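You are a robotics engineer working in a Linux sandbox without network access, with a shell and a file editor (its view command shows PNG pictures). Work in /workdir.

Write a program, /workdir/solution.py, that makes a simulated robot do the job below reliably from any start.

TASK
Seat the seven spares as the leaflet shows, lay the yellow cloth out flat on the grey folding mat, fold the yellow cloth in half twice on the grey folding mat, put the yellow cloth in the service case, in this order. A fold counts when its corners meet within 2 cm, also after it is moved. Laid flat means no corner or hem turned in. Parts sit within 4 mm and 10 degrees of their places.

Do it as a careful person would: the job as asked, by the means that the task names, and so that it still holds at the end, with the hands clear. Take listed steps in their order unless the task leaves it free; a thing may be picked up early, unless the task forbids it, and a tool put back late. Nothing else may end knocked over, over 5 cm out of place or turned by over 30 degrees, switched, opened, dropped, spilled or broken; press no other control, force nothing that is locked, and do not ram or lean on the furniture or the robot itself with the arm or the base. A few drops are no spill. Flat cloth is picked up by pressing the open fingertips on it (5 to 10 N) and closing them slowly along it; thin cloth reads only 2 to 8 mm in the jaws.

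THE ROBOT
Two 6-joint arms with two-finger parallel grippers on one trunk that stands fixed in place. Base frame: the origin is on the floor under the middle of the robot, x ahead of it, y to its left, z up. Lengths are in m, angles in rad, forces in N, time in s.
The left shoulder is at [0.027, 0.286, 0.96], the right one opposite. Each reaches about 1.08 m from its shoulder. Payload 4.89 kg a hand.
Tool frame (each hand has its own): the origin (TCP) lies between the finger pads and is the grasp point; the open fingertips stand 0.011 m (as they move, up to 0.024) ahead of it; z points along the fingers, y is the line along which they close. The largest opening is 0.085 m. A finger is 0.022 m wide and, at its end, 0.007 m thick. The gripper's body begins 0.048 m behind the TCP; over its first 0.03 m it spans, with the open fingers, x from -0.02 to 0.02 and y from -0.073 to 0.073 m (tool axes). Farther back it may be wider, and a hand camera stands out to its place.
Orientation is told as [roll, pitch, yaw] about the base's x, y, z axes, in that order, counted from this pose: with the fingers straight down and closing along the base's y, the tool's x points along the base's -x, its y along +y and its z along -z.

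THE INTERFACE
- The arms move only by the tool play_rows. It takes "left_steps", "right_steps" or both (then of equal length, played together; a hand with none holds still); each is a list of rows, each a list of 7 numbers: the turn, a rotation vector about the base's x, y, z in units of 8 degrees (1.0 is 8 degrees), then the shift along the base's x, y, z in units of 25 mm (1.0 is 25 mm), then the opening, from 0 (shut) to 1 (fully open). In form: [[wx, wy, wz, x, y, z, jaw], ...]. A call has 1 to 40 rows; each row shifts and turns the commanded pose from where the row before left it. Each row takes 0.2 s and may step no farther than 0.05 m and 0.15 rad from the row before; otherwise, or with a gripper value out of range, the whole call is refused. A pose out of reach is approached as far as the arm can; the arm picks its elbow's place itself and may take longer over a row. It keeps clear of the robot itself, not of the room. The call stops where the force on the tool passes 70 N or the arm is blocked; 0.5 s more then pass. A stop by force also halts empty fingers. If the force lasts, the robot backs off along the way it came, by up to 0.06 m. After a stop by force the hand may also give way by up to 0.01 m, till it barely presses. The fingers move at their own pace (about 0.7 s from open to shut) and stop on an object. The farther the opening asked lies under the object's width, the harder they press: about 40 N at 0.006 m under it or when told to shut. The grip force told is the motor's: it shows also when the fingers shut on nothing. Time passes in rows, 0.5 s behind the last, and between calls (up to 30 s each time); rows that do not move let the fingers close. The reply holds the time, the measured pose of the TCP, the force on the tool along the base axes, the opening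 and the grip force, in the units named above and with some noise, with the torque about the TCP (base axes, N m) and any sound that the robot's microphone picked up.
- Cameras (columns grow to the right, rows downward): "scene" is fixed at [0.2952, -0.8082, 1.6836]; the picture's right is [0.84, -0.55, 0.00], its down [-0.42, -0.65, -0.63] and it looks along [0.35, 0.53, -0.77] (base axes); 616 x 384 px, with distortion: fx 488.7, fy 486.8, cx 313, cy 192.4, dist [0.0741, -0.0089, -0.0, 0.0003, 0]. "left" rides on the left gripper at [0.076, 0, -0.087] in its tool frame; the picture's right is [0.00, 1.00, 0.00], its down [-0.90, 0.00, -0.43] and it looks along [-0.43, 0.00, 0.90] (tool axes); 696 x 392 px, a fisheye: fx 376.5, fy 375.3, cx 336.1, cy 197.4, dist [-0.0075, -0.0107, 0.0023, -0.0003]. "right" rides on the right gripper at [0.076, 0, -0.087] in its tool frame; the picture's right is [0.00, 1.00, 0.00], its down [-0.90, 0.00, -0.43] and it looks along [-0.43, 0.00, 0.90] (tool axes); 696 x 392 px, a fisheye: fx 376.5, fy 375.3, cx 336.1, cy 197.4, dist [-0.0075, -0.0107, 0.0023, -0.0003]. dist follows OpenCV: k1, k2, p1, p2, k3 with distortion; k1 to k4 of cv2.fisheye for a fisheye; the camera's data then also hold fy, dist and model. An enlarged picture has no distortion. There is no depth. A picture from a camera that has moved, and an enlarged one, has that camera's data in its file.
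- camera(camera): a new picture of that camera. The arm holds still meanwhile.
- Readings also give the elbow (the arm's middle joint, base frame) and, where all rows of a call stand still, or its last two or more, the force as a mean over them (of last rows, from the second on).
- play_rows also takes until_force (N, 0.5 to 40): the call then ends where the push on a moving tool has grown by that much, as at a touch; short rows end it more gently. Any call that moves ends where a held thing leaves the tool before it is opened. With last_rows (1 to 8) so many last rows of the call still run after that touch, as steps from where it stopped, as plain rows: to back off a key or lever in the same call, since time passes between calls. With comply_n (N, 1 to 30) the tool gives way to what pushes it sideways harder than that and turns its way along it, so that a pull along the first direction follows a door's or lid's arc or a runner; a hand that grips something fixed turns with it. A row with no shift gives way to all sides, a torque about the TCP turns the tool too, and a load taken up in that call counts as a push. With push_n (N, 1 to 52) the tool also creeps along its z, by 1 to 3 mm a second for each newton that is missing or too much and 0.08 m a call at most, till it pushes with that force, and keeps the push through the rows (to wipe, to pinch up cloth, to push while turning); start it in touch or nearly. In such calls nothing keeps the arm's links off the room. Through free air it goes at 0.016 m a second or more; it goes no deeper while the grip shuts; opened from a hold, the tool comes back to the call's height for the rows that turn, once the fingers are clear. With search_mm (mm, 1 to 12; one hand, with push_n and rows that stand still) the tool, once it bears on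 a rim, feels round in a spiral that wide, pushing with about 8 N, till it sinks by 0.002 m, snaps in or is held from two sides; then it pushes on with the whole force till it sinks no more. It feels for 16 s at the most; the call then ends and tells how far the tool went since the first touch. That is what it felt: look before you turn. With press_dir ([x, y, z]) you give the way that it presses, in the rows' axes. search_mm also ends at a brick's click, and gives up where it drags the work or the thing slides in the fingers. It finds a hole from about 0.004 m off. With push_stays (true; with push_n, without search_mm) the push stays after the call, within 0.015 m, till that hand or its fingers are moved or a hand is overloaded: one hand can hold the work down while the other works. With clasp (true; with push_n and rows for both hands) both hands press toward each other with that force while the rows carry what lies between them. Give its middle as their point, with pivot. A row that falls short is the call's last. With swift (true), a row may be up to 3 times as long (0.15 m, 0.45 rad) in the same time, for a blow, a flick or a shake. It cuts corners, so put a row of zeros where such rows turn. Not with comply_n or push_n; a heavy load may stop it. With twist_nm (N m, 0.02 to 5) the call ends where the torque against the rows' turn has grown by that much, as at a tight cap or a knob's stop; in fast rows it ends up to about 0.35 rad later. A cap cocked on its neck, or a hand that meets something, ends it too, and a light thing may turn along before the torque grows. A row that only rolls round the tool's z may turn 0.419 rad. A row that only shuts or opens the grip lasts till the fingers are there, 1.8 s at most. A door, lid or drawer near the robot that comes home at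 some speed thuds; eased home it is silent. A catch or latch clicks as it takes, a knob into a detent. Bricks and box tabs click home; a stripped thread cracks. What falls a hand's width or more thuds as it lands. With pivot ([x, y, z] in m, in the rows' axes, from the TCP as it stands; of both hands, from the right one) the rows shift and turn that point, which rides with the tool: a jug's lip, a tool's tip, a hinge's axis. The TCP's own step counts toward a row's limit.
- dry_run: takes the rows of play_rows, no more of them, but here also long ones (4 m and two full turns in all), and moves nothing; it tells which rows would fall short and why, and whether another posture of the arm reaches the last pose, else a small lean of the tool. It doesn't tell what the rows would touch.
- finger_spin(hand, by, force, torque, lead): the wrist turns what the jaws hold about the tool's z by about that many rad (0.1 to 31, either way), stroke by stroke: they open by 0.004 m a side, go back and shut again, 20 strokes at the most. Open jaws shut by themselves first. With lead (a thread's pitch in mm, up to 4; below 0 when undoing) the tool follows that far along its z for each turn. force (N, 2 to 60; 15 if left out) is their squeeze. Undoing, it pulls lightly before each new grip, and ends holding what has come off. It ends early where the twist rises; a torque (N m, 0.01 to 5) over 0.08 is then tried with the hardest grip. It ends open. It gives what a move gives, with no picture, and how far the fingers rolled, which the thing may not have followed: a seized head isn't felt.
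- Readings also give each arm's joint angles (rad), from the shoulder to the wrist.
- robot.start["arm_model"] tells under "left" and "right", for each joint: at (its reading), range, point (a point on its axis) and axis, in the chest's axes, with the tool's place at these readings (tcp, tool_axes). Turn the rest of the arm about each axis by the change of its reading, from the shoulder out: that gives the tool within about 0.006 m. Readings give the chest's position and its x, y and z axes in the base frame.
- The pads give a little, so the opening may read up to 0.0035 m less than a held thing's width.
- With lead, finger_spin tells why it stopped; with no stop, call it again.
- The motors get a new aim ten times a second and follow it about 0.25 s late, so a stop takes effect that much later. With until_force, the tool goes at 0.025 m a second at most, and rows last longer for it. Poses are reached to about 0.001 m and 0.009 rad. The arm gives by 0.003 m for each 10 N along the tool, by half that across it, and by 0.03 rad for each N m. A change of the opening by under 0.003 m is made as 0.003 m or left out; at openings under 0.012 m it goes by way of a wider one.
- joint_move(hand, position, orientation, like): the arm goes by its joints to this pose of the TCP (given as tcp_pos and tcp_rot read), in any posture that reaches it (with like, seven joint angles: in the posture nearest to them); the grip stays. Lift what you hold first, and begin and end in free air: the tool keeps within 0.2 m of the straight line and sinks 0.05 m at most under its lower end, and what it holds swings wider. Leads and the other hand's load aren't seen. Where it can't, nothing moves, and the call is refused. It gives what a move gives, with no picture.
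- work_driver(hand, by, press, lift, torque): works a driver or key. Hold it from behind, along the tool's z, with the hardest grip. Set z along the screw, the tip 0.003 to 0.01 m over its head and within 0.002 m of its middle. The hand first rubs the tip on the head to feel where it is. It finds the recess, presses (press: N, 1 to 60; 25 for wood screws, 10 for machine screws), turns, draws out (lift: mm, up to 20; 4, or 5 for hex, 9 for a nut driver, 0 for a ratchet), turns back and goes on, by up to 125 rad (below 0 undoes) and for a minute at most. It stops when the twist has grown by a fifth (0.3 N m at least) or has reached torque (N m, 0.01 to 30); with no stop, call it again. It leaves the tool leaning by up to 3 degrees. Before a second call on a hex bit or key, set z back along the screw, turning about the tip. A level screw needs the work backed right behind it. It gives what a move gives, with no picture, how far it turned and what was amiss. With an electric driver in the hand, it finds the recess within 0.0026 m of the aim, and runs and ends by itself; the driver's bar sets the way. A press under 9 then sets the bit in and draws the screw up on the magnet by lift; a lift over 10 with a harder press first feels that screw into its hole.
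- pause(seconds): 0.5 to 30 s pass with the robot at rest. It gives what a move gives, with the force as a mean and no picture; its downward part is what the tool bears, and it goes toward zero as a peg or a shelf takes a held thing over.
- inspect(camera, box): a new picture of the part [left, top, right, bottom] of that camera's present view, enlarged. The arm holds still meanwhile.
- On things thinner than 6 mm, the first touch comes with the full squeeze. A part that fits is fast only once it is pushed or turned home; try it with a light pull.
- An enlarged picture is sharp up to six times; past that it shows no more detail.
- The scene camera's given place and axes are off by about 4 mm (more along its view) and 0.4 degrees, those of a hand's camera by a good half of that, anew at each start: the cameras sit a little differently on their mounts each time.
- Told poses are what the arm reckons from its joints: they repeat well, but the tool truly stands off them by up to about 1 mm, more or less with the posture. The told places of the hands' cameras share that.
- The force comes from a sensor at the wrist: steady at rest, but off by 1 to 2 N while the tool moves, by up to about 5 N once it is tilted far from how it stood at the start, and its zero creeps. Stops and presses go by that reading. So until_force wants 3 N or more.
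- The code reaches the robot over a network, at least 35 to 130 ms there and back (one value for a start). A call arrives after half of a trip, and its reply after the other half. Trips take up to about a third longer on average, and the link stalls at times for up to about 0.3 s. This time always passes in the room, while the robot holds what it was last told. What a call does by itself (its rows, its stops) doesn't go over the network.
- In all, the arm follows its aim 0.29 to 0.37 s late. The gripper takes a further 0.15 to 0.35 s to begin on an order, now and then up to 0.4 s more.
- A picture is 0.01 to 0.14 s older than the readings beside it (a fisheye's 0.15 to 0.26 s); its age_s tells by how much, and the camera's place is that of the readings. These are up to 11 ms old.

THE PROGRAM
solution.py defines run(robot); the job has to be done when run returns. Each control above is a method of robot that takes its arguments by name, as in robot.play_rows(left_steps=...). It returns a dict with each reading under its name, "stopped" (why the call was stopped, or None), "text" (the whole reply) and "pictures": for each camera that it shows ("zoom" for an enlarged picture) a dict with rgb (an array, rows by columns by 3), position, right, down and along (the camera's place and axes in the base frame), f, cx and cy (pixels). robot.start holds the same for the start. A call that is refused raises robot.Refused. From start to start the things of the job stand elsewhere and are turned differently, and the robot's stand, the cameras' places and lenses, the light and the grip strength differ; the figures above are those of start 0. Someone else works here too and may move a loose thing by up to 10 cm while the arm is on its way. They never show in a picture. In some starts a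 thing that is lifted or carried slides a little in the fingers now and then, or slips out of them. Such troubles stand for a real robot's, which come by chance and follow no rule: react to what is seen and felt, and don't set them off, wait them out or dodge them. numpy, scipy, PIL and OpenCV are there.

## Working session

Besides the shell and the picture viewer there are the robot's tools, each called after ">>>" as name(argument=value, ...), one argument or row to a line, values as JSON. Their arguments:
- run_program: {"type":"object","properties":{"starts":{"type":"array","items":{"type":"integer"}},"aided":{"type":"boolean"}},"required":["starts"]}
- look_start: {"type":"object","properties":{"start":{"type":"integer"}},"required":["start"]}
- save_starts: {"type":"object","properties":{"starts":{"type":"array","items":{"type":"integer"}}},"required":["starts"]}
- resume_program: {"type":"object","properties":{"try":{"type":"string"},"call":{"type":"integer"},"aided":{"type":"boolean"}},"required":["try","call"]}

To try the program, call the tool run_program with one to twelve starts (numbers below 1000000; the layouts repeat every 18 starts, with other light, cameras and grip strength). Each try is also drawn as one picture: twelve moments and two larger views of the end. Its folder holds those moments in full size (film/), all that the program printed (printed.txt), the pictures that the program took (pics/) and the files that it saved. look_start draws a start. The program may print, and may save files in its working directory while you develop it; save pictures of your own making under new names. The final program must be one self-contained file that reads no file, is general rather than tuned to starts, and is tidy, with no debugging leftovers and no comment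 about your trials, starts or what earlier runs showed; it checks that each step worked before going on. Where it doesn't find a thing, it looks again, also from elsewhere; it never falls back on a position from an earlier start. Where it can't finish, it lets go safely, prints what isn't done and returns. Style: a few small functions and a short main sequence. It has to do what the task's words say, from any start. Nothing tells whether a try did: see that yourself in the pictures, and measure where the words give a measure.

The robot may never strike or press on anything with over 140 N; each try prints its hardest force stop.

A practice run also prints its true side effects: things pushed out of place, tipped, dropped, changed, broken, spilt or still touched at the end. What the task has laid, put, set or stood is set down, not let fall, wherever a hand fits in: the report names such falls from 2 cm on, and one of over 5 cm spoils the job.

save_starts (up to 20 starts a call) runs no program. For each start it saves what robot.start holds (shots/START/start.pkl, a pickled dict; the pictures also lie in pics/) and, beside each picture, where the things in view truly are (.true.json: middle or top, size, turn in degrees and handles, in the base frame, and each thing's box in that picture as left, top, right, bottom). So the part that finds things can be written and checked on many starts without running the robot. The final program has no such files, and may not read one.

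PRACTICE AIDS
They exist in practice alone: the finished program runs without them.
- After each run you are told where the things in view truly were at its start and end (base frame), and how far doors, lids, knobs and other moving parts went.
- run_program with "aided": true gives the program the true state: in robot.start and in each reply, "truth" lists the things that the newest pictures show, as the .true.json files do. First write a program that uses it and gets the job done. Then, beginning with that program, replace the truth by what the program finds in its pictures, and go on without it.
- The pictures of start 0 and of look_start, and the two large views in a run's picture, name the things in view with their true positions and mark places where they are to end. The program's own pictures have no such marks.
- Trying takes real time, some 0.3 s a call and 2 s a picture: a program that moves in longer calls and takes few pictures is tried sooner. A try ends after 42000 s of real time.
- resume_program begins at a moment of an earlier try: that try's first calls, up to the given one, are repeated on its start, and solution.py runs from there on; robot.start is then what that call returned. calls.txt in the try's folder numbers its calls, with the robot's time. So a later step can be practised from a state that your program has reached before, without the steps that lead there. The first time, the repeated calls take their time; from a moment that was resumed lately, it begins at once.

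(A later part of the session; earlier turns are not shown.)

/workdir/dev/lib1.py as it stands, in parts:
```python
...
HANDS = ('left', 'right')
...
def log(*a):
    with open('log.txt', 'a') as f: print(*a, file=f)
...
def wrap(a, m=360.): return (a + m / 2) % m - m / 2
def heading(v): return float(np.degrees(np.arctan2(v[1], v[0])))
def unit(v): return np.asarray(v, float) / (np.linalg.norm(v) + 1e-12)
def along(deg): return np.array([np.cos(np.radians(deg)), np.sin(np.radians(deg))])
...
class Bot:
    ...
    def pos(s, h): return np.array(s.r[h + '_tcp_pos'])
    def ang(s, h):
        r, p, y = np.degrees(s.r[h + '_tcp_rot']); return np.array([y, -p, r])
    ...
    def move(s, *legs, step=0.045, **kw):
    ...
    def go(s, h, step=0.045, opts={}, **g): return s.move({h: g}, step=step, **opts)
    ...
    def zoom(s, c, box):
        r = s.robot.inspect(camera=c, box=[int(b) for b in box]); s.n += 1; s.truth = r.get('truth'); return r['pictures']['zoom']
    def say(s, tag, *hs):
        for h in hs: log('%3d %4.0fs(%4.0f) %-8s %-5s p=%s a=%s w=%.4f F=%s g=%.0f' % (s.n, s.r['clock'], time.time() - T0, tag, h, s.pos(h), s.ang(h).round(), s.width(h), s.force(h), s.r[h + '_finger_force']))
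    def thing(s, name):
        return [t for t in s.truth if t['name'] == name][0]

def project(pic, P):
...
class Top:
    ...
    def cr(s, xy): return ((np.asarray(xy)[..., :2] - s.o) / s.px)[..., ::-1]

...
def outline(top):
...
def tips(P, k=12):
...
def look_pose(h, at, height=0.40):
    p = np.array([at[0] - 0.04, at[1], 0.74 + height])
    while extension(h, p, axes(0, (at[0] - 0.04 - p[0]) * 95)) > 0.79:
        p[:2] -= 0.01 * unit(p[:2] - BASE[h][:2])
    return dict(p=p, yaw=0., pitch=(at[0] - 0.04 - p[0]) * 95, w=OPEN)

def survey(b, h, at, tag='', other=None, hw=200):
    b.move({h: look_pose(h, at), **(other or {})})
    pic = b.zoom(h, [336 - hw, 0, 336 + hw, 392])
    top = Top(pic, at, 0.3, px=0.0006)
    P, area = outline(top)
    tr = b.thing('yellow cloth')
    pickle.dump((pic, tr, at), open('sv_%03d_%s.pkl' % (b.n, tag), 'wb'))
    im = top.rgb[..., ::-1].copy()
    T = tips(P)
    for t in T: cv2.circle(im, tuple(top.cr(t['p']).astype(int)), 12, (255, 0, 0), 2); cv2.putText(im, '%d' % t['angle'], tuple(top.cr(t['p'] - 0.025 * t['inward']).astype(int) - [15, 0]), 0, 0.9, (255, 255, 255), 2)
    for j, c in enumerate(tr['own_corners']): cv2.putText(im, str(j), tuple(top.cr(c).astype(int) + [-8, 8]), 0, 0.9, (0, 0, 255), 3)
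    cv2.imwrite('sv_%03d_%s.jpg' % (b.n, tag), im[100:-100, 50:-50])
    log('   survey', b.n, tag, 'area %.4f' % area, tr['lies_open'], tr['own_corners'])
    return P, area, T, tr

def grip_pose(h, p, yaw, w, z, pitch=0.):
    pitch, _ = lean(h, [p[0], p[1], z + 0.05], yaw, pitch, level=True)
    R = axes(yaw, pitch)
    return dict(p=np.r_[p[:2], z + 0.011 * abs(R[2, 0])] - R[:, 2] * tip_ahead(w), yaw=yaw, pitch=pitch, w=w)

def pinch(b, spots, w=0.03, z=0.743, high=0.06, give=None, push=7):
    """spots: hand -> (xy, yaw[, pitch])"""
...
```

```bash
cd /workdir; cat dev/flat1.py; cat dev/e6.py; cat dev/sheet.py; cat runs/009_start8/log.txt
```

```text
L = 0.275
def cross(a, b): return a[0] * b[1] - a[1] * b[0]
def cornerness(t): return max(0, t['angle'] - 98) / 10 + max(0, 75 - t['angle']) / 40 + t['blunt'] / 0.004 + t['rough'] / 0.003

def drop(b):
    hs = [h for h in HANDS if b.jaw[h] < 0.01]
    if hs: b.move({h: dict(w=0.04) for h in hs}, {h: dict(by=[0, 0, 0.06]) for h in hs})

def lay_one(b, mat, length):
    x = mat[0] - 0.03; y = mat[1] - 0.135; top = 0.766 + length
    here = b.pos('left')
    b.move({'left': dict(p=[(here[0] + x) / 2, (here[1] + y) / 2 + 0.03, top - 0.05])}, {'left': dict(p=[x, y - 0.02, top + 0.03], yaw=0)}, {'left': {}, 'n': 2},
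           {'left': dict(p=[x, y + 0.07, top - 0.04])}, {'left': dict(p=[x, y + length, 0.80])}, {'left': dict(p=[x, y + length + 0.02, 0.775])}, step=0.035)
    b.say('laid', 'left')

def lay_two(b, mat, side, centre):
    """side=+1: hands end far"""
    span = b.pos('left')[:2] - b.pos('right')[:2]; d = np.linalg.norm(span); turn = wrap(90 - heading(span))
    yaw = {h: b.ang(h)[0] + turn for h in HANDS}
    cx, cy = centre
    def both(x, d, z, **k):
        y = max(cy, mat[1] - 0.135 + d / 2)
        return {**{h: dict(p=[x, y + s * d / 2, z], yaw=yaw[h]) for h, s in zip(HANDS, (1, -1))}, **k}
    mid = (b.pos('left') + b.pos('right'))[:2] / 2
    legs = []
    x0 = cx - side * (0.18 if side < 0 else 0.21); Z = 1.07 if side < 0 else 1.09
    N = max(3, int(abs(turn) / 20))
    for i in range(1, N + 1):
        f = i / N; m = mid + f * (np.array([x0, cy]) - mid); u = along(heading(span) + f * turn) * (d - 0.005) / 2
        legs.append({h: dict(p=[*(m + s * u), 0.80 + (Z - 0.8) * min(1, f * 1.5)], yaw=yaw[h] - (1 - f) * turn) for h, s in zip(HANDS, (1, -1))})
    b.move(*legs, step=0.04); b.say('up', *HANDS)
    st = b.move(both(x0, 0.34, Z), step=0.005, until_force=3); b.say('taut', *HANDS)
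    d = b.pos('left')[1] - b.pos('right')[1]
    log('   span', round(d, 3), bool(st), b.thing('yellow cloth')['own_corners'])
    d -= 0.008
    b.move(both(x0, d, Z), both(cx - side * 0.07, d, 0.985), both(cx + side * 0.10, d, 0.795), both(cx + side * (L / 2 - 0.017), d, 0.769), step=0.03); b.say('laid', *HANDS)
    spread(b, {'left': np.array([0, 1.]), 'right': np.array([0, -1.])})

def spread(b, out, w=0.032):
    b.move({**{h: {} for h in out}, 'n': 3}, {**{h: dict(by=[*(o * (w / 2 + 0.002)), 0], w=w) for h, o in out.items()}, 'n': 4, 'slow': True}, {**{h: {} for h in out}, 'n': 1}, push_n=3); b.say('spread', *out)
    b.move({h: dict(by=[0, 0, 0.06]) for h in out}, step=0.02)

def pairs(P, T, last):
    cen = P.mean(0); out = []; n = len(P)
    for s in T:
        for t in T:
            span = s['p'] - t['p']; d = np.linalg.norm(span)
            if not 0.19 < d < 0.31 or abs(wrap(heading(span) - 75)) > 90: continue
            i, j = (s['i'], t['i']) if (t['i'] - s['i']) % n < n / 2 else (t['i'], s['i'])
            Q = P[(i + np.arange((j - i) % n + 1)) % n]
            bow = np.abs((Q - t['p']) @ [-span[1], span[0]] / d).max()
            again = max(min(np.linalg.norm(q['p'] - p) for p in last) for q in (s, t)) < 0.06
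            cost = cornerness(s) + cornerness(t) + max(0, abs(d - L) - 0.005) / 0.015 + bow / 0.015 + 2 * again
            out.append((cost, len(out), s, t, 1 if cross(span, cen - t['p']) > 0 else -1))
    return sorted(out)

def is_flat(P, area, tr):
    C = np.array(tr['own_corners'])
    e = np.linalg.norm(C - np.roll(C, 1, 0), axis=1); dg = np.linalg.norm(C - np.roll(C, 2, 0), axis=1)[:2]
    log('   sides', e, dg, 'z', C[:, 2])
    return tr['lies_open'] > 0.93 and dg.min() > 0.37

def flatten(b, mat):
    park = {'right': dict(p=[mat[0] - 0.12, mat[1] - 0.33, 1.0], yaw=0)}
    centre = (mat[0] - 0.015, mat[1])
    at = b.thing('yellow cloth')['centre']; last = [np.zeros(2)]; best = 0
    for k in range(7):
        P, area, T, tr = survey(b, 'left', at, 'look', park)
        at = mat
        if is_flat(P, area, tr): return True
        pr = pairs(P, T, last)
        if pr and area > 0.5 * L * L and (area > best - 0.003 or area > 0.8 * L * L):
            best = area
            c, _, s, t, side = pr[0]
            span = unit(s['p'] - t['p']); yaw = heading(span) - 90
            log('   pair %.1f' % c, s['p'], t['p'], side, yaw)
            if pinch(b, {h: (q['p'] + 0.025 * q['inward'], yaw) for h, q in zip(HANDS, (s, t))}, give={'left': -0.012 * span, 'right': 0.012 * span}):
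                lay_two(b, mat, side, centre); last = [b.pos(h)[:2] for h in HANDS]
            drop(b)
            continue
        best = 0
        if k == 0:
            ok = pinch(b, {'left': (P.mean(0) * 0.4 + 0.6 * P[P[:, 1].argmin()], 0)}, w=0.05, z=0.745)
        else:
            t = min(T, key=lambda t: cornerness(t) - (np.linalg.norm(t['p'] - last[0]) / 0.02 if len(last) == 1 else 0))
            ok = pinch(b, {'left': (t['p'] + 0.022 * t['inward'], wrap(heading(t['inward']), 180))})
        if not ok: drop(b); continue
        lay_one(b, mat, 0.30 if k == 0 else 0.37); G = b.pos('left')[:2]; last = [G]
        if k > 0:
            P, area, T, tr = survey(b, 'right', mat, 'kite')
            r = np.array([np.linalg.norm(t['p'] - G) for t in T]); log('   r', r)
            if r.max() > 0.33:
                S = [t for t, q in zip(T, r) if 0.2 < q < 0.32]
                if S:
                    t = min(S, key=lambda t: abs(np.linalg.norm(t['p'] - G) - 0.245) / 0.02 + cornerness(t) / 2)
                    span = G - t['p']
                    if pinch(b, {'right': (t['p'] + 0.022 * t['inward'], heading(span) - 90)}):
                        b.go('left', by=[0, 0, 0.02], yaw=heading(span) - 90)
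                        lay_two(b, mat, 1 if cross(span, P.mean(0) - t['p']) > 0 else -1, centre); last = [b.pos(h)[:2] for h in HANDS]
        drop(b)
    P, area, T, tr = survey(b, 'left', mat, 'look', park)
    return is_flat(P, area, tr)
def run(robot):
    b = Bot(robot)
    mat = np.array(b.thing('grey folding mat')['top'])
    log('FLAT', flatten(b, mat))
    b.go('left', by=[0, 0, 0.002])
import sys, cv2, numpy as np, glob, os
def sheet(files, cols, w, out='/tmp/a.png', h=None):
    ims = []
    for f in files:
        im = cv2.imread(f) if isinstance(f, str) else f
        s = w / im.shape[1]
        if h: s = min(s, h / im.shape[0])
        im = cv2.resize(im, None, fx=s, fy=s, interpolation=cv2.INTER_AREA if s < 1 else cv2.INTER_CUBIC)
        if isinstance(f, str):
            t = '/'.join(f.split('/')[-3::2])[:-4] if f.count('/') > 1 else f
            cv2.putText(im, t, (3, 14), 0, 0.45, (0, 0, 0), 3); cv2.putText(im, t, (3, 14), 0, 0.45, (255, 255, 255), 1)
        ims.append(im)
    rows = []
    for i in range(0, len(ims), cols):
        r = ims[i:i + cols]; H = max(x.shape[0] for x in r)
        row = np.zeros((H, w * cols, 3), np.uint8)
        for j, x in enumerate(r): row[:x.shape[0], j * w:j * w + min(w, x.shape[1])] = x[:, :w]
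        rows.append(row)
    cv2.imwrite(out, np.vstack(rows))
if __name__ == '__main__':
    sheet(sys.argv[3:], int(sys.argv[1]), int(sys.argv[2]))
   survey 2 look area 0.0150 0.2 [[0.833, 0.31, 0.741], [0.793, 0.242, 0.742], [0.776, 0.12, 0.749], [0.844, 0.247, 0.774]]
   sides [0.072  0.0789 0.1234 0.1462] [0.1985 0.0604] z [0.741 0.742 0.749 0.774]
  4   12s(  31) shut     left  p=[0.8195 0.1562 0.7695] a=[0. 0. 0.] w=0.0032 F=[-0.1  2.5  7.6] g=20
  5   13s(  38) lift     left  p=[0.8186 0.1556 0.7954] a=[ 0. -0.  0.] w=0.0028 F=[ 0.3  0.3 -0.3] g=20
  6   20s(  66) laid     left  p=[0.7584 0.1777 0.7766] a=[-0.  0. -0.] w=0.0032 F=[ 0.3 -0.9  3.1] g=20
   survey 9 look area 0.0269 0.35 [[0.691, -0.052, 0.744], [0.792, -0.064, 0.744], [0.8, 0.108, 0.746], [0.74, 0.17, 0.743]]
   sides [0.2273 0.1017 0.1722 0.0863] [0.1936 0.2397] z [0.744 0.744 0.746 0.743]
 11   31s(  94) shut     left  p=[ 0.7796 -0.0518  0.7674] a=[-53.   0.   0.] w=0.0015 F=[0.7 1.5 7.4] g=20
 12   32s(  99) lift     left  p=[ 0.779  -0.0522  0.7944] a=[-53.  -0.   0.] w=0.0013 F=[ 0.3  0.2 -0.2] g=20
 13   41s( 124) laid     left  p=[0.7578 0.2476 0.7743] a=[-0. -0. -0.] w=0.0008 F=[0.  0.  0.4] g=19
   survey 15 kite area 0.0296 0.39 [[0.783, 0.007, 0.768], [0.764, 0.225, 0.746], [0.807, 0.021, 0.747], [0.717, -0.028, 0.743]]
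   r [0.273  0.2985 0.2799 0.2397 0.2296 0.0046 0.0151 0.0219 0.0203]
   survey 18 look area 0.0300 0.4 [[0.782, 0.005, 0.767], [0.767, 0.228, 0.744], [0.807, 0.021, 0.746], [0.717, -0.028, 0.743]]
   sides [0.0767 0.2247 0.2108 0.1025] [0.0364 0.2608] z [0.767 0.744 0.746 0.743]
 20   56s( 153) shut     left  p=[0.6551 0.0049 0.7681] a=[15. -0.  0.] w=0.0000 F=[-0.8  1.2  6.5] g=16
  STOPPED stopped in row 3 (left hand): the held thing left the tool; the commanded pose is now the measured one
 21   57s( 156) lift     left  p=[0.6544 0.0039 0.7957] a=[15. -0.  0.] w=0.0000 F=[0.5 0.4 0. ] g=16
   survey 24 look area 0.0300 0.4 [[0.778, 0.001, 0.767], [0.766, 0.229, 0.744], [0.807, 0.021, 0.746], [0.717, -0.028, 0.743]]
   sides [0.0717 0.2295 0.212  0.1025] [0.041  0.2616] z [0.767 0.744 0.746 0.743]
 26   71s( 187) shut     left  p=[0.6536 0.0052 0.7681] a=[12.  0.  0.] w=0.0052 F=[-0.9  3.2  7. ] g=3
 27   73s( 193) lift     left  p=[0.6537 0.0045 0.7949] a=[12. -0. -0.] w=0.0020 F=[ 0.   0.3 -0.3] g=20
 28   81s( 218) laid     left  p=[0.7575 0.2486 0.7738] a=[-0.  0.  0.] w=0.0020 F=[0.1 0.  0.7] g=20
   survey 30 kite area 0.0390 0.51 [[0.701, 0.195, 0.76], [0.809, -0.003, 0.743], [0.696, -0.034, 0.754], [0.739, 0.154, 0.756]]
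   r [0.2915 0.2563 0.2626 0.0378 0.0073 0.0081 0.0383 0.1752]
   survey 33 look area 0.0400 0.52 [[0.701, 0.194, 0.754], [0.809, -0.003, 0.743], [0.696, -0.034, 0.754], [0.737, 0.154, 0.755]]
   sides [0.0538 0.2249 0.1177 0.1924] [0.2281 0.1731] z [0.754 0.743 0.754 0.755]
   pair 6.3 [0.777  0.2595] [ 0.8561 -0.0004] 1 16.940567179192783
 35  101s( 280) shut     left  p=[0.7705 0.2256 0.7661] a=[17.  1.  0.] w=0.0056 F=[-0.2  1.3  6.3] g=4
 35  101s( 280) shut     right p=[0.8342 0.0274 0.7684] a=[17.  0. -0.] w=0.0064 F=[ 0.1 -1.8  6.3] g=4
 36  103s( 290) lift     left  p=[0.7701 0.2251 0.7921] a=[17.  0.  0.] w=0.0032 F=[ 0.5  0.1 -0.3] g=20
 36  103s( 290) lift     right p=[0.8338 0.0276 0.7938] a=[17. -0.  0.] w=0.0036 F=[-0.2 -0.1 -0.4] g=20
 37  107s( 313) up       left  p=[0.5632 0.0946 1.0901] a=[-1. -0. -0.] w=0.0032 F=[ 0.3 -0.2  0.4] g=20
 37  107s( 313) up       right p=[ 0.5636 -0.1071  1.0896] a=[-1.  0.  0.] w=0.0036 F=[ 0.1 -0.2 -0.3] g=20
 38  109s( 325) taut     left  p=[0.5628 0.124  1.091 ] a=[-1. -0. -1.] w=0.0032 F=[ 0.2 -1.6  0.2] g=20
 38  109s( 325) taut     right p=[ 0.564  -0.117   1.0894] a=[-1.  0.  0.] w=0.0036 F=[-0.1  1.9  0.2] g=20
   span 0.241 True [[0.503, 0.12, 1.032], [0.553, -0.116, 1.093], [0.539, -0.079, 0.895], [0.568, 0.156, 0.97]]
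 39  113s( 346) laid     left  p=[0.8935 0.1093 0.7711] a=[-1.  0.  0.] w=0.0032 F=[-4.2 -1.1  7. ] g=20
 39  113s( 346) laid     right p=[ 0.8933 -0.1246  0.7708] a=[-1. -0. -0.] w=0.0036 F=[-0.7 -1.1  3.4] g=20
 40  116s( 355) spread   left  p=[0.8941 0.1281 0.7693] a=[-1.  0.  0.] w=0.0321 F=[-0.2 -0.9  0.9] g=0
 40  116s( 355) spread   right p=[ 0.8933 -0.1418  0.77  ] a=[-1. -0. -0.] w=0.0321 F=[0.3 1.  0.3] g=0
   survey 43 look area 0.0453 0.59 [[0.823, 0.112, 0.749], [0.87, -0.142, 0.767], [0.718, -0.092, 0.746], [0.781, 0.145, 0.743]]
   sides [0.0537 0.2589 0.1614 0.2452] [0.2295 0.3014] z [0.749 0.767 0.746 0.743]
   pair 7.3 [0.7773 0.137 ] [ 0.7136 -0.0969] -1 -15.234537480779807
 45  130s( 391) shut     left  p=[0.7978 0.116  0.7677] a=[-15.   0.   0.] w=0.0024 F=[-0.2  3.2  7.8] g=20
 45  130s( 391) shut     right p=[ 0.7391 -0.0736  0.7676] a=[-15.  -0.  -0.] w=0.0020 F=[-0.4 -3.5  6.5] g=20
 46  132s( 396) lift     left  p=[0.7968 0.1151 0.7939] a=[-15.   0.   0.] w=0.0024 F=[ 0.6 -0.1  0.2] g=20
 46  132s( 396) lift     right p=[ 0.7381 -0.0725  0.7943] a=[-15.  -0.  -0.] w=0.0020 F=[ 0.  -0.2 -0.5] g=20
 47  135s( 411) up       left  p=[0.9529 0.0893 1.0702] a=[  2.  25. -10.] w=0.0024 F=[0.3 0.2 0.1] g=20
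 47  135s( 411) up       right p=[ 0.9533 -0.1023  1.0701] a=[ 3. 25.  8.] w=0.0020 F=[ 0.  -0.5 -1.3] g=19
 48  137s( 420) taut     left  p=[0.9529 0.1204 1.0699] a=[ 2. 23. -9.] w=0.0024 F=[ 0.1 -1.4 -0.3] g=20
 48  137s( 420) taut     right p=[ 0.9523 -0.1131  1.0703] a=[ 2. 24.  7.] w=0.0020 F=[-0.7  1.9 -1.2] g=20
   span 0.233 True [[0.979, 0.161, 0.834], [0.966, -0.103, 0.823], [0.946, -0.112, 1.054], [0.945, 0.115, 1.027]]
 49  142s( 440) laid     left  p=[0.6524 0.1055 0.7695] a=[ 2. -1.  0.] w=0.0024 F=[ 0.3 -1.6  0.2] g=20
 49  142s( 440) laid     right p=[ 0.653  -0.1206  0.7694] a=[ 2. -1. -0.] w=0.0020 F=[-0.2  2.1 -0.1] g=20
 50  145s( 447) spread   left  p=[0.6523 0.1238 0.7678] a=[ 2. -0.  1.] w=0.0321 F=[0.3 0.  0.1] g=0
 50  145s( 447) spread   right p=[ 0.6537 -0.1393  0.7681] a=[ 2. -1. -0.] w=0.0323 F=[0.1 0.1 0.4] g=0
   survey 53 look area 0.0602 0.79 [[0.848, 0.153, 0.743], [0.864, -0.114, 0.743], [0.639, -0.13, 0.748], [0.636, 0.133, 0.743]]
   sides [0.2129 0.2675 0.2256 0.2631] [0.3518 0.3361] z [0.743 0.743 0.748 0.743]
   pair 3.5 [0.8463 0.1476] [ 0.8684 -0.1138] 1 4.8305117682241985
 55  159s( 481) shut     left  p=[0.8318 0.1188 0.768 ] a=[ 5. -0.  1.] w=0.0069 F=[-1.9  5.   8.5] g=6
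 55  159s( 481) shut     right p=[ 0.8455 -0.0912  0.7674] a=[5. 1. 0.] w=0.0024 F=[2.3 1.  6. ] g=20
 56  161s( 491) lift     left  p=[0.8311 0.1168 0.7943] a=[ 5. -0.  0.] w=0.0020 F=[ 0.1 -0.2  0.2] g=20
 56  161s( 491) lift     right p=[ 0.8449 -0.0913  0.7931] a=[5. 0. 0.] w=0.0024 F=[-0.1  0.3 -0.4] g=20
 57  164s( 503) up       left  p=[0.5625 0.0944 1.0904] a=[ 1.  0. -0.] w=0.0020 F=[ 0.3 -0.1  0.5] g=20
 57  164s( 503) up       right p=[ 0.5625 -0.1084  1.09  ] a=[ 1. -0.  0.] w=0.0024 F=[-0.1  0.   0. ] g=19
 58  166s( 508) taut     left  p=[0.5632 0.1137 1.09  ] a=[ 1. -0.  0.] w=0.0020 F=[ 0.1 -2.1 -0.1] g=20
 58  166s( 508) taut     right p=[ 0.5628 -0.1136  1.0902] a=[ 1. -0.  0.] w=0.0024 F=[-0.4  2.6  0. ] g=20
   span 0.227 True [[0.583, 0.115, 1.065], [0.578, -0.114, 1.066], [0.56, -0.157, 0.848], [0.571, 0.096, 0.817]]
 59  171s( 525) laid     left  p=[0.8932 0.1029 0.7697] a=[ 1. -0.  0.] w=0.0020 F=[0.2 0.8 2.3] g=19
 59  171s( 525) laid     right p=[ 0.8931 -0.1169  0.7697] a=[ 1.  0. -0.] w=0.0024 F=[-0.1 -0.1  1.8] g=20
 60  173s( 533) spread   left  p=[0.8934 0.1209 0.7687] a=[ 1. -0.  0.] w=0.0321 F=[0.5 0.  0. ] g=0
 60  173s( 533) spread   right p=[ 0.8935 -0.1359  0.7692] a=[ 1.  0. -0.] w=0.0321 F=[ 0.3 -0.1  0.1] g=0
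   survey 63 look area 0.0662 0.87 [[0.908, 0.124, 0.743], [0.907, -0.125, 0.743], [0.664, -0.168, 0.747], [0.668, 0.078, 0.743]]
   sides [0.2444 0.249  0.2468 0.2461] [0.3805 0.3136] z [0.743 0.743 0.747 0.743]
FLAT False
```

```bash
cd /workdir; python3 dev/sheet.py 8 240 runs/009_start8/sv*.jpg runs/009_start13/sv*.jpg runs/009_start15/sv*.jpg runs/009_start17/sv*.jpg; ls runs/009_start8
```

```text
calls.txt
film
film.png
log.txt
pics
printed.txt
solution.py
sv_002_look.jpg
sv_002_look.pkl
sv_009_look.jpg
sv_009_look.pkl
sv_015_kite.jpg
sv_015_kite.pkl
sv_018_look.jpg
sv_018_look.pkl
sv_024_look.jpg
sv_024_look.pkl
sv_030_kite.jpg
sv_030_kite.pkl
sv_033_look.jpg
sv_033_look.pkl
sv_043_look.jpg
sv_043_look.pkl
sv_053_look.jpg
sv_053_look.pkl
sv_063_look.jpg
sv_063_look.pkl
```

View /tmp/a.png

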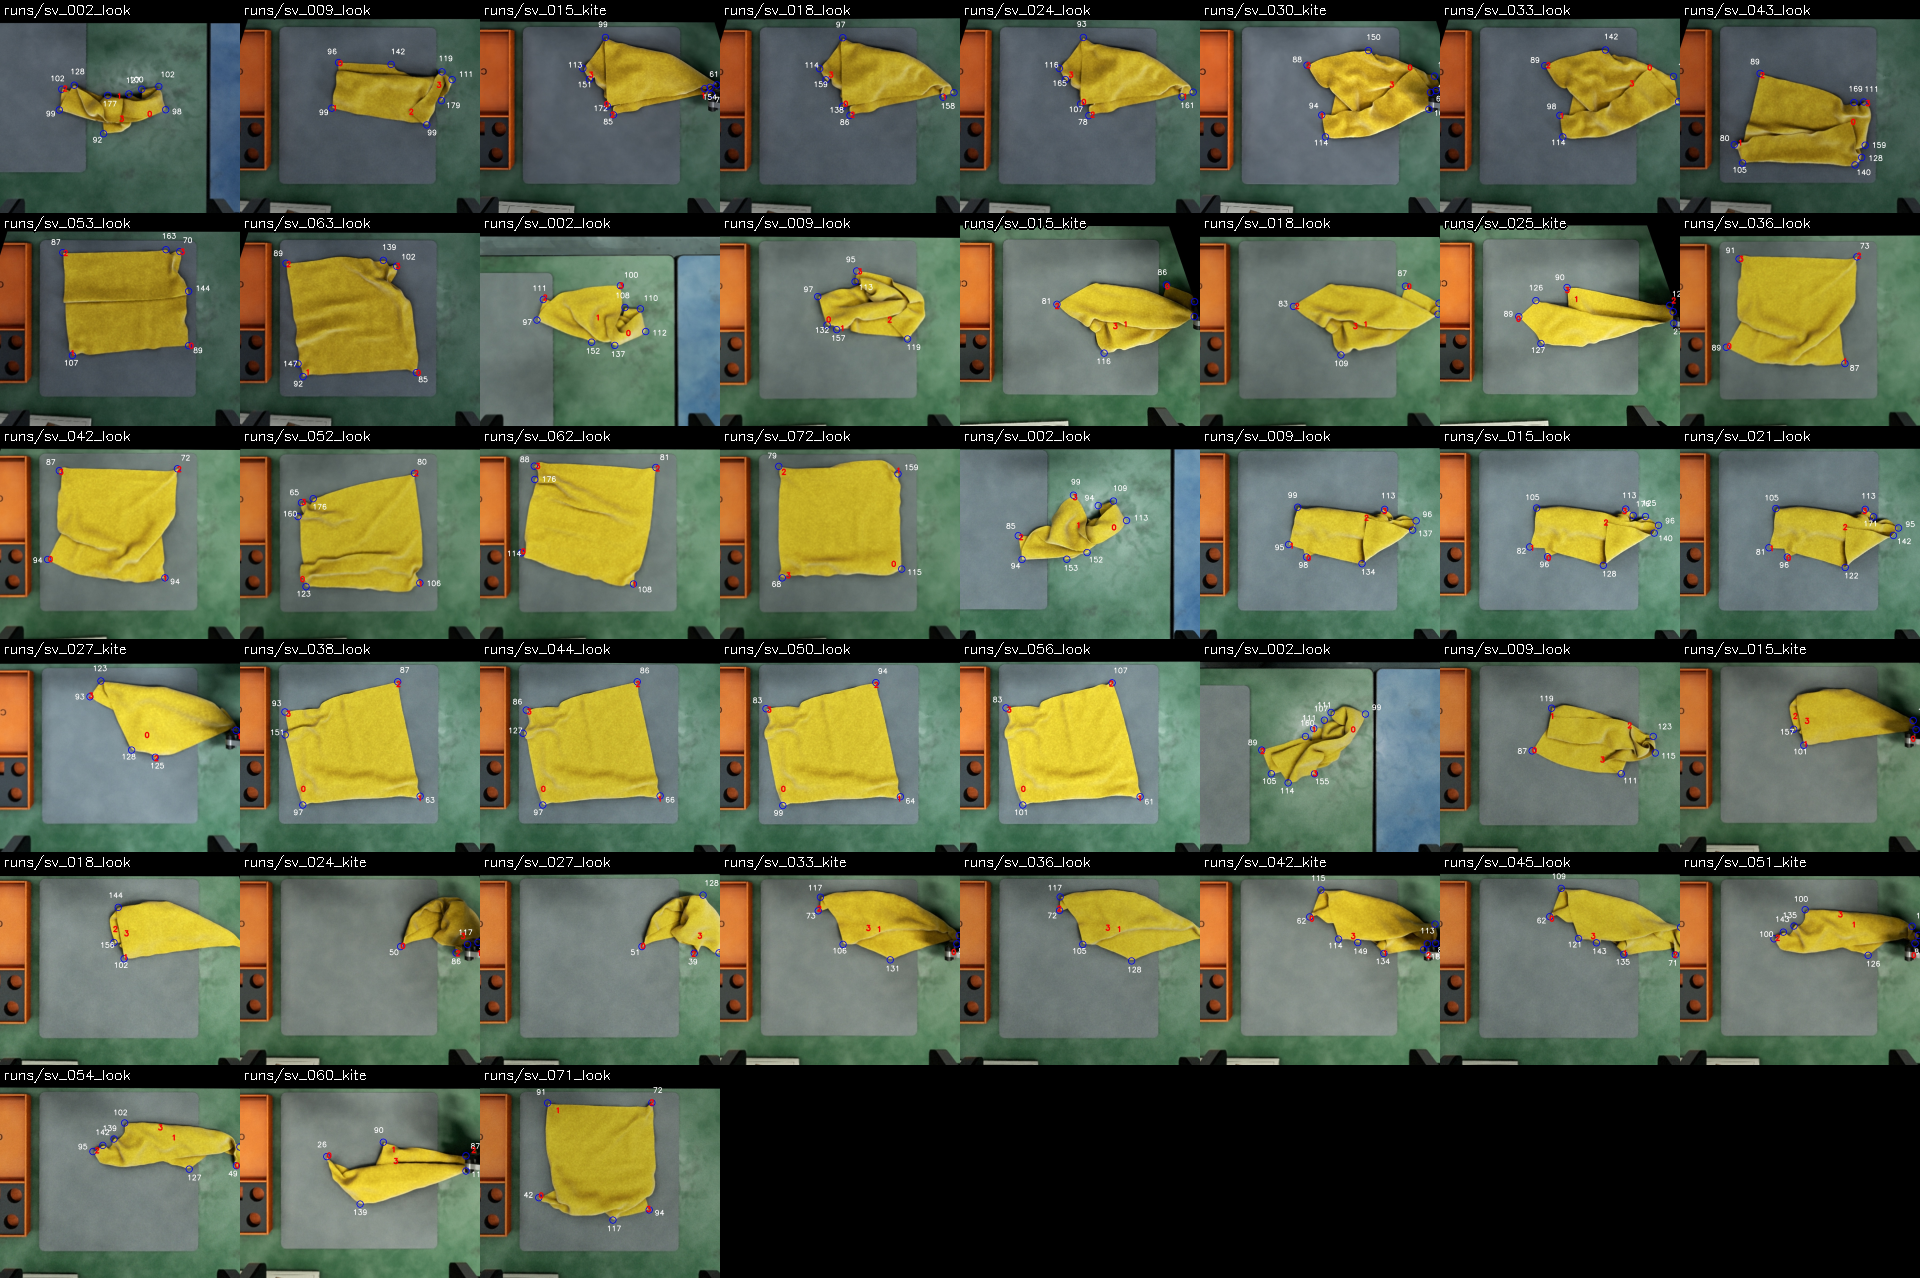

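```bash
cd /workdir; python3 - <<'E'
import json,glob
for s in range(18):
    d={}
    for f in glob.glob(f'shots/{s}/**/*.true.json',recursive=True):
        j=json.load(open(f)); j=j if isinstance(j,list) else j.get('things',j)
        for t in j: d[t['name']]=t
    m=d.get('grey folding mat',{}).get('top'); c=d.get('yellow cloth',{})
    print(s,m,c.get('centre'),c.get('lies_open'),[k for k in d if 'table' in k or 'bench' in k])
print(d.keys()); print(d['yellow cloth'])
E
python3 - <<'E'
import pickle,cv2
pic,tr,at=pickle.load(open('/workdir/runs/009_start15/sv_038_look.pkl','rb'))
im=pic['rgb'][...,::-1]; print(im.shape,pic['f'],tr)
cv2.imwrite('/tmp/a.png',cv2.resize(im,None,fx=1.6,fy=1.6,interpolation=cv2.INTER_CUBIC))
E
```

```text
0 [0.688, -0.007, 0.742] [0.683, 0.315, 0.757] 0.21 []
1 [0.788, 0.143, 0.742] [0.759, 0.424, 0.756] 0.22 []
2 [0.638, 0.143, 0.742] [0.602, 0.429, 0.756] 0.29 []
3 [0.788, 0.093, 0.742] [0.827, 0.386, 0.758] 0.2 []
4 [0.738, -0.007, 0.742] [0.782, 0.294, 0.756] 0.24 []
5 [0.688, 0.093, 0.742] [0.692, 0.316, 0.759] 0.27 []
6 [0.738, -0.007, 0.742] [0.728, 0.305, 0.753] 0.24 []
7 [0.738, 0.043, 0.742] [0.682, 0.306, 0.756] 0.31 []
8 [0.788, -0.007, 0.742] [0.816, 0.244, 0.756] 0.2 []
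9 [0.688, 0.043, 0.742] [0.605, 0.3, 0.759] 0.24 []
10 [0.688, 0.043, 0.742] [0.73, 0.33, 0.758] 0.29 []
11 [0.688, 0.043, 0.742] [0.686, 0.376, 0.754] 0.25 []
12 [0.738, 0.043, 0.742] [0.7, 0.299, 0.758] 0.29 []
13 [0.738, 0.193, 0.742] [0.667, 0.476, 0.757] 0.27 []
14 [0.688, 0.193, 0.742] [0.675, 0.438, 0.757] 0.2 []
15 [0.688, -0.007, 0.742] [0.691, 0.24, 0.758] 0.24 []
16 [0.788, 0.093, 0.742] [0.826, 0.31, 0.759] 0.28 []
17 [0.488, 0.143, 0.742] [0.442, 0.478, 0.756] 0.23 []
dict_keys(['oil bottle', 'grease pot', 'filter cartridge', 'spare relay', 'shock absorber', 'suction cup', 'yellow cloth', 'grey folding mat', 'case', 'service case', 'leaflet'])
{'name': 'yellow cloth', 'centre': [0.442, 0.478, 0.756], 'corners': [[0.506, 0.369, 0.743], [0.383, 0.573, 0.75], [0.359, 0.545, 0.762], [0.455, 0.348, 0.741]], 'top_z': 0.796, 'own_corners': [[0.406, 0.552, 0.741], [0.406, 0.464, 0.743], [0.455, 0.348, 0.741], [0.505, 0.466, 0.747]], 'lies_open': 0.23, 'box': [418, -159, 664, 38]}
(696, 696, 3) 522.4 {'name': 'yellow cloth', 'centre': [0.706, -0.025, 0.747], 'corners': [[0.817, -0.125, 0.755], [0.807, 0.127, 0.743], [0.55, 0.079, 0.743], [0.617, -0.169, 0.744]], 'top_z': 0.767, 'own_corners': [[0.786, -0.135, 0.743], [0.807, 0.127, 0.743], [0.55, 0.079, 0.743], [0.617, -0.169, 0.744]], 'lies_open': 0.79}
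```

View /tmp/a.png

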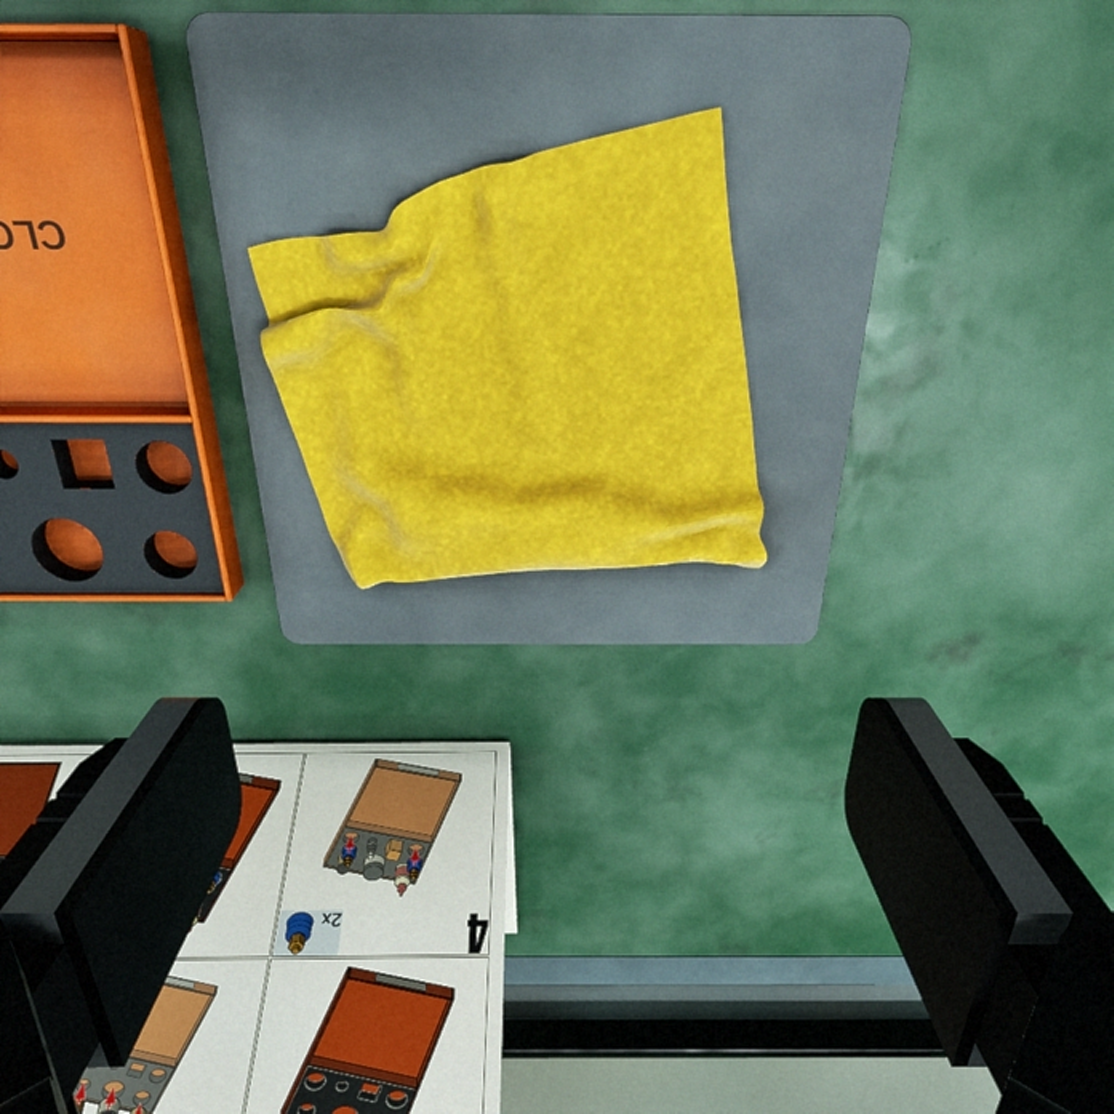

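```bash
cd /workdir; python3 - <<'E'
s=open('dev/lib1.py').read()
i=s.index('def survey'); j=s.index('def grip_pose')
new='''def unproject(pic, uv, z):
    uv = np.asarray(uv, float)
    d = ((uv - [pic['cx'], pic['cy']]) / pic['f']) @ np.array([pic['right'], pic['down']]) + pic['along']
    return pic['position'] + d * ((z - pic['position'][2]) / d[..., 2:])

def survey(b, h, at, tag='', other=None):
    b.move({h: look_pose(h, at), **(other or {})})
    pic = b.zoom(h, [116, 0, 556, 392])
    top = Top(pic, at, 0.36, px=0.001)
    P, area = outline(top)
    uv = project({**pic, **b.robot.start['pictures'][h], **{k: pic[k] for k in ('position', 'right', 'down', 'along')}}, np.c_[P, np.full(len(P), 0.743)])
    lo, hi = uv.min(0) - 14, uv.max(0) + 14; mid = (lo + hi) / 2; r = min(195, (hi - lo).max() / 2)
    mid = np.clip(mid, r, np.array([696, 392]) - r)
    pic = b.zoom(h, [*(mid - r), *(mid + r)])
    top = Top(pic, (P.min(0) + P.max(0)) / 2, 0.22, px=0.0005)
    P, area = outline(top)
    tr = b.thing('yellow cloth')
    pickle.dump((pic, tr, at), open('sv_%03d_%s.pkl' % (b.n, tag), 'wb'))
    im = top.rgb[..., ::-1].copy()
    T = tips(P)
    for t in T: cv2.circle(im, tuple(top.cr(t['p']).astype(int)), 12, (255, 0, 0), 2); cv2.putText(im, '%d' % t['angle'], tuple(top.cr(t['p'] - 0.025 * t['inward']).astype(int) - [15, 0]), 0, 1.1, (255, 255, 255), 3)
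    for j, c in enumerate(tr['own_corners']): cv2.putText(im, str(j), tuple(top.cr(c).astype(int) + [-8, 8]), 0, 1.3, (0, 0, 255), 4)
    cv2.imwrite('sv_%03d_%s.jpg' % (b.n, tag), im)
    log('   survey', b.n, tag, 'area %.4f' % area, tr['lies_open'], tr['own_corners'])
    return P, area, T, tr

'''
open('dev/lib2.py','w').write(s[:i]+new+s[j:])
E
cat > dev/flat2.py <<'E'
L = 0.275
def cross(a, b): return a[0] * b[1] - a[1] * b[0]
def cornerness(t): return max(0, t['angle'] - 98) / 10 + max(0, 75 - t['angle']) / 40 + t['blunt'] / 0.004 + t['rough'] / 0.003

def drop(b):
    hs = [h for h in HANDS if b.jaw[h] < 0.01]
    if hs: b.move({h: dict(w=0.04) for h in hs}, {h: dict(by=[0, 0, 0.06]) for h in hs})

def lay_one(b, mat, length):
    x = mat[0] - 0.04; y = mat[1] - 0.15; top = 0.766 + length
    here = b.pos('left')
    b.move({'left': dict(p=[(here[0] + x) / 2, (here[1] + y) / 2 + 0.03, top - 0.05])}, {'left': dict(p=[x, y - 0.02, top + 0.03], yaw=0)}, {'left': {}, 'n': 2},
           {'left': dict(p=[x, y + 0.09, top - 0.04])}, {'left': dict(p=[x, y + length, 0.81])}, {'left': dict(p=[x, y + length + 0.06, 0.775])}, step=0.035)
    b.say('laid', 'left')

def lay_two(b, mat, side, centre):
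    span = b.pos('left')[:2] - b.pos('right')[:2]; d = np.linalg.norm(span); turn = wrap(90 - heading(span))
    yaw = {h: b.ang(h)[0] + turn for h in HANDS}
    cx, cy = centre; edge = mat[0] - 0.218
    def both(x, d, z, **k):
        y = max(cy, mat[1] - 0.135 + d / 2)
        return {**{h: dict(p=[x, y + s * d / 2, z], yaw=yaw[h]) for h, s in zip(HANDS, (1, -1))}, **k}
    mid = (b.pos('left') + b.pos('right'))[:2] / 2
    legs = []
    x0 = edge + 0.05 if side > 0 else mat[0] + 0.05; Z = 1.08
    N = max(3, int(abs(turn) / 20))
    for i in range(1, N + 1):
        f = i / N; m = mid + f * (np.array([x0, cy]) - mid); u = along(heading(span) + f * turn) * (d - 0.005) / 2
        legs.append({h: dict(p=[*(m + s * u), 0.80 + (Z - 0.8) * min(1, f * 1.5)], yaw=yaw[h] - (1 - f) * turn) for h, s in zip(HANDS, (1, -1))})
    b.move(*legs, step=0.04); b.say('up', *HANDS)
    st = b.move(both(x0, 0.36, Z), step=0.005, until_force=3); b.say('taut', *HANDS)
    d = b.pos('left')[1] - b.pos('right')[1]
    log('   span', round(d, 3), bool(st), b.thing('yellow cloth')['own_corners'])
    d -= 0.008
    if side > 0:
        b.move(both(edge - 0.04, d, Z), both(edge - 0.04, d, 0.82), step=0.04); b.say('front', *HANDS)
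        b.move(both(edge + 0.04, d, 0.80), both(cx + L / 2 - 0.05, d, 0.785), both(cx + L / 2 - 0.017, d, 0.769), step=0.03)
    else:
        xl = mat[0] + 0.21; xe = cx - L / 2 + 0.017
        b.move(both(xl, d, 1.06), {'left': {}, 'right': {}, 'n': 2}, both(xl - 0.10, d, 0.985), both(xe + 0.05, d, 0.79), both(xe, d, 0.769), step=0.03)
    b.say('laid', *HANDS)
    spread(b, {'left': np.array([0, 1.]), 'right': np.array([0, -1.])})

def spread(b, out, w=0.032):
    b.move({**{h: {} for h in out}, 'n': 3}, {**{h: dict(by=[*(o * (w / 2 + 0.002)), 0], w=w) for h, o in out.items()}, 'n': 4, 'slow': True}, {**{h: {} for h in out}, 'n': 1}, push_n=3); b.say('spread', *out)
    b.move({h: dict(by=[0, 0, 0.06]) for h in out}, step=0.02)

def pairs(P, T, last):
    cen = P.mean(0); out = []; n = len(P)
    for s in T:
        for t in T:
            span = s['p'] - t['p']; d = np.linalg.norm(span)
            if not 0.18 < d < 0.30 or abs(wrap(heading(span) - 75)) > 90: continue
            i, j = (s['i'], t['i']) if (t['i'] - s['i']) % n < n / 2 else (t['i'], s['i'])
            Q = P[(i + np.arange((j - i) % n + 1)) % n]
            bow = np.abs((Q - t['p']) @ [-span[1], span[0]] / d).max()
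            again = sum(min(np.linalg.norm(q['p'] - p) for p in last) < 0.05 for q in (s, t))
            cost = cornerness(s) + cornerness(t) + max(0, abs(d - L) - 0.005) / 0.015 + bow / 0.015 + again + abs(wrap(heading(span) - 90)) / 60
            out.append((cost, len(out), s, t, 1 if cross(span, cen - t['p']) > 0 else -1))
    return sorted(out)

def is_flat(P, area, tr):
    C = np.array(tr['own_corners'])
    e = np.linalg.norm(C - np.roll(C, 1, 0), axis=1); dg = np.linalg.norm(C - np.roll(C, 2, 0), axis=1)[:2]
    log('   sides', e, dg, 'z', C[:, 2])
    return tr['lies_open'] > 0.95 and dg.min() > 0.372

def flatten(b, mat):
    park = {'right': dict(p=[mat[0] - 0.12, mat[1] - 0.33, 1.0], yaw=0)}
    centre = (mat[0] - 0.02, mat[1])
    at = b.thing('yellow cloth')['centre']; last = [np.zeros(2)]; best = 0
    for k in range(7):
        P, area, T, tr = survey(b, 'left', at, 'look', park)
        at = mat
        if is_flat(P, area, tr): return True
        pr = pairs(P, T, last)
        if pr and area > 0.5 * L * L and (area > best - 0.003 or area > 0.7 * L * L):
            best = area
            c, _, s, t, side = pr[0]
            if area < 0.75 * L * L: side = 1
            span = unit(s['p'] - t['p']); yaw = heading(span) - 90
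            log('   pair %.1f' % c, s['p'], t['p'], side, yaw)
            if pinch(b, {h: (q['p'] + 0.022 * q['inward'], yaw) for h, q in zip(HANDS, (s, t))}, give={'left': -0.012 * span, 'right': 0.012 * span}):
                lay_two(b, mat, side, centre); last = [b.pos(h)[:2] for h in HANDS]
            drop(b)
            continue
        best = 0
        if k == 0:
            ok = pinch(b, {'left': (P.mean(0) * 0.4 + 0.6 * P[P[:, 1].argmin()], 0)}, w=0.05, z=0.745)
        else:
            t = min(T, key=lambda t: cornerness(t) - (np.linalg.norm(t['p'] - last[0]) / 0.02 if len(last) == 1 else 0))
            ok = pinch(b, {'left': (t['p'] + 0.02 * t['inward'], wrap(heading(t['inward']), 180))})
        if not ok: drop(b); continue
        lay_one(b, mat, 0.30 if k == 0 else 0.37); G = b.pos('left')[:2]; last = [G]
        if k > 0:
            P, area, T, tr = survey(b, 'right', (mat[0] - 0.04, mat[1] + 0.05), 'kite')
            R = np.linalg.norm(P - G, axis=1); D = P[R.argmax()]; axis = unit(D - G)
            r = np.array([np.linalg.norm(t['p'] - G) for t in T]); log('   r', r)
            if R.max() > 0.30:
                S = [t for t, q in zip(T, r) if 0.21 < q < 0.28 and cornerness(t) < 1.5]
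                if S:
                    t = min(S, key=cornerness); H = t['p'] + 0.02 * t['inward']
                else:
                    Q = P[(R > 0.25) & (R < 0.29)]; off = (Q - G) @ [-axis[1], axis[0]]; H = Q[np.abs(off).argmax()]
                    H = H + 0.012 * unit(G + axis * ((H - G) @ axis) - H)
                span = G - H
                if pinch(b, {'right': (H, heading(span) - 90)}):
                    b.go('left', by=[0, 0, 0.02], yaw=heading(span) - 90)
                    lay_two(b, mat, 1, centre); last = [b.pos(h)[:2] for h in HANDS]
        drop(b)
    P, area, T, tr = survey(b, 'left', mat, 'look', park)
    return is_flat(P, area, tr)
E
cat dev/lib2.py dev/flat2.py dev/e6.py > solution.py; python3 -c "import ast;ast.parse(open('solution.py').read())"
```

```text
(no output)
```

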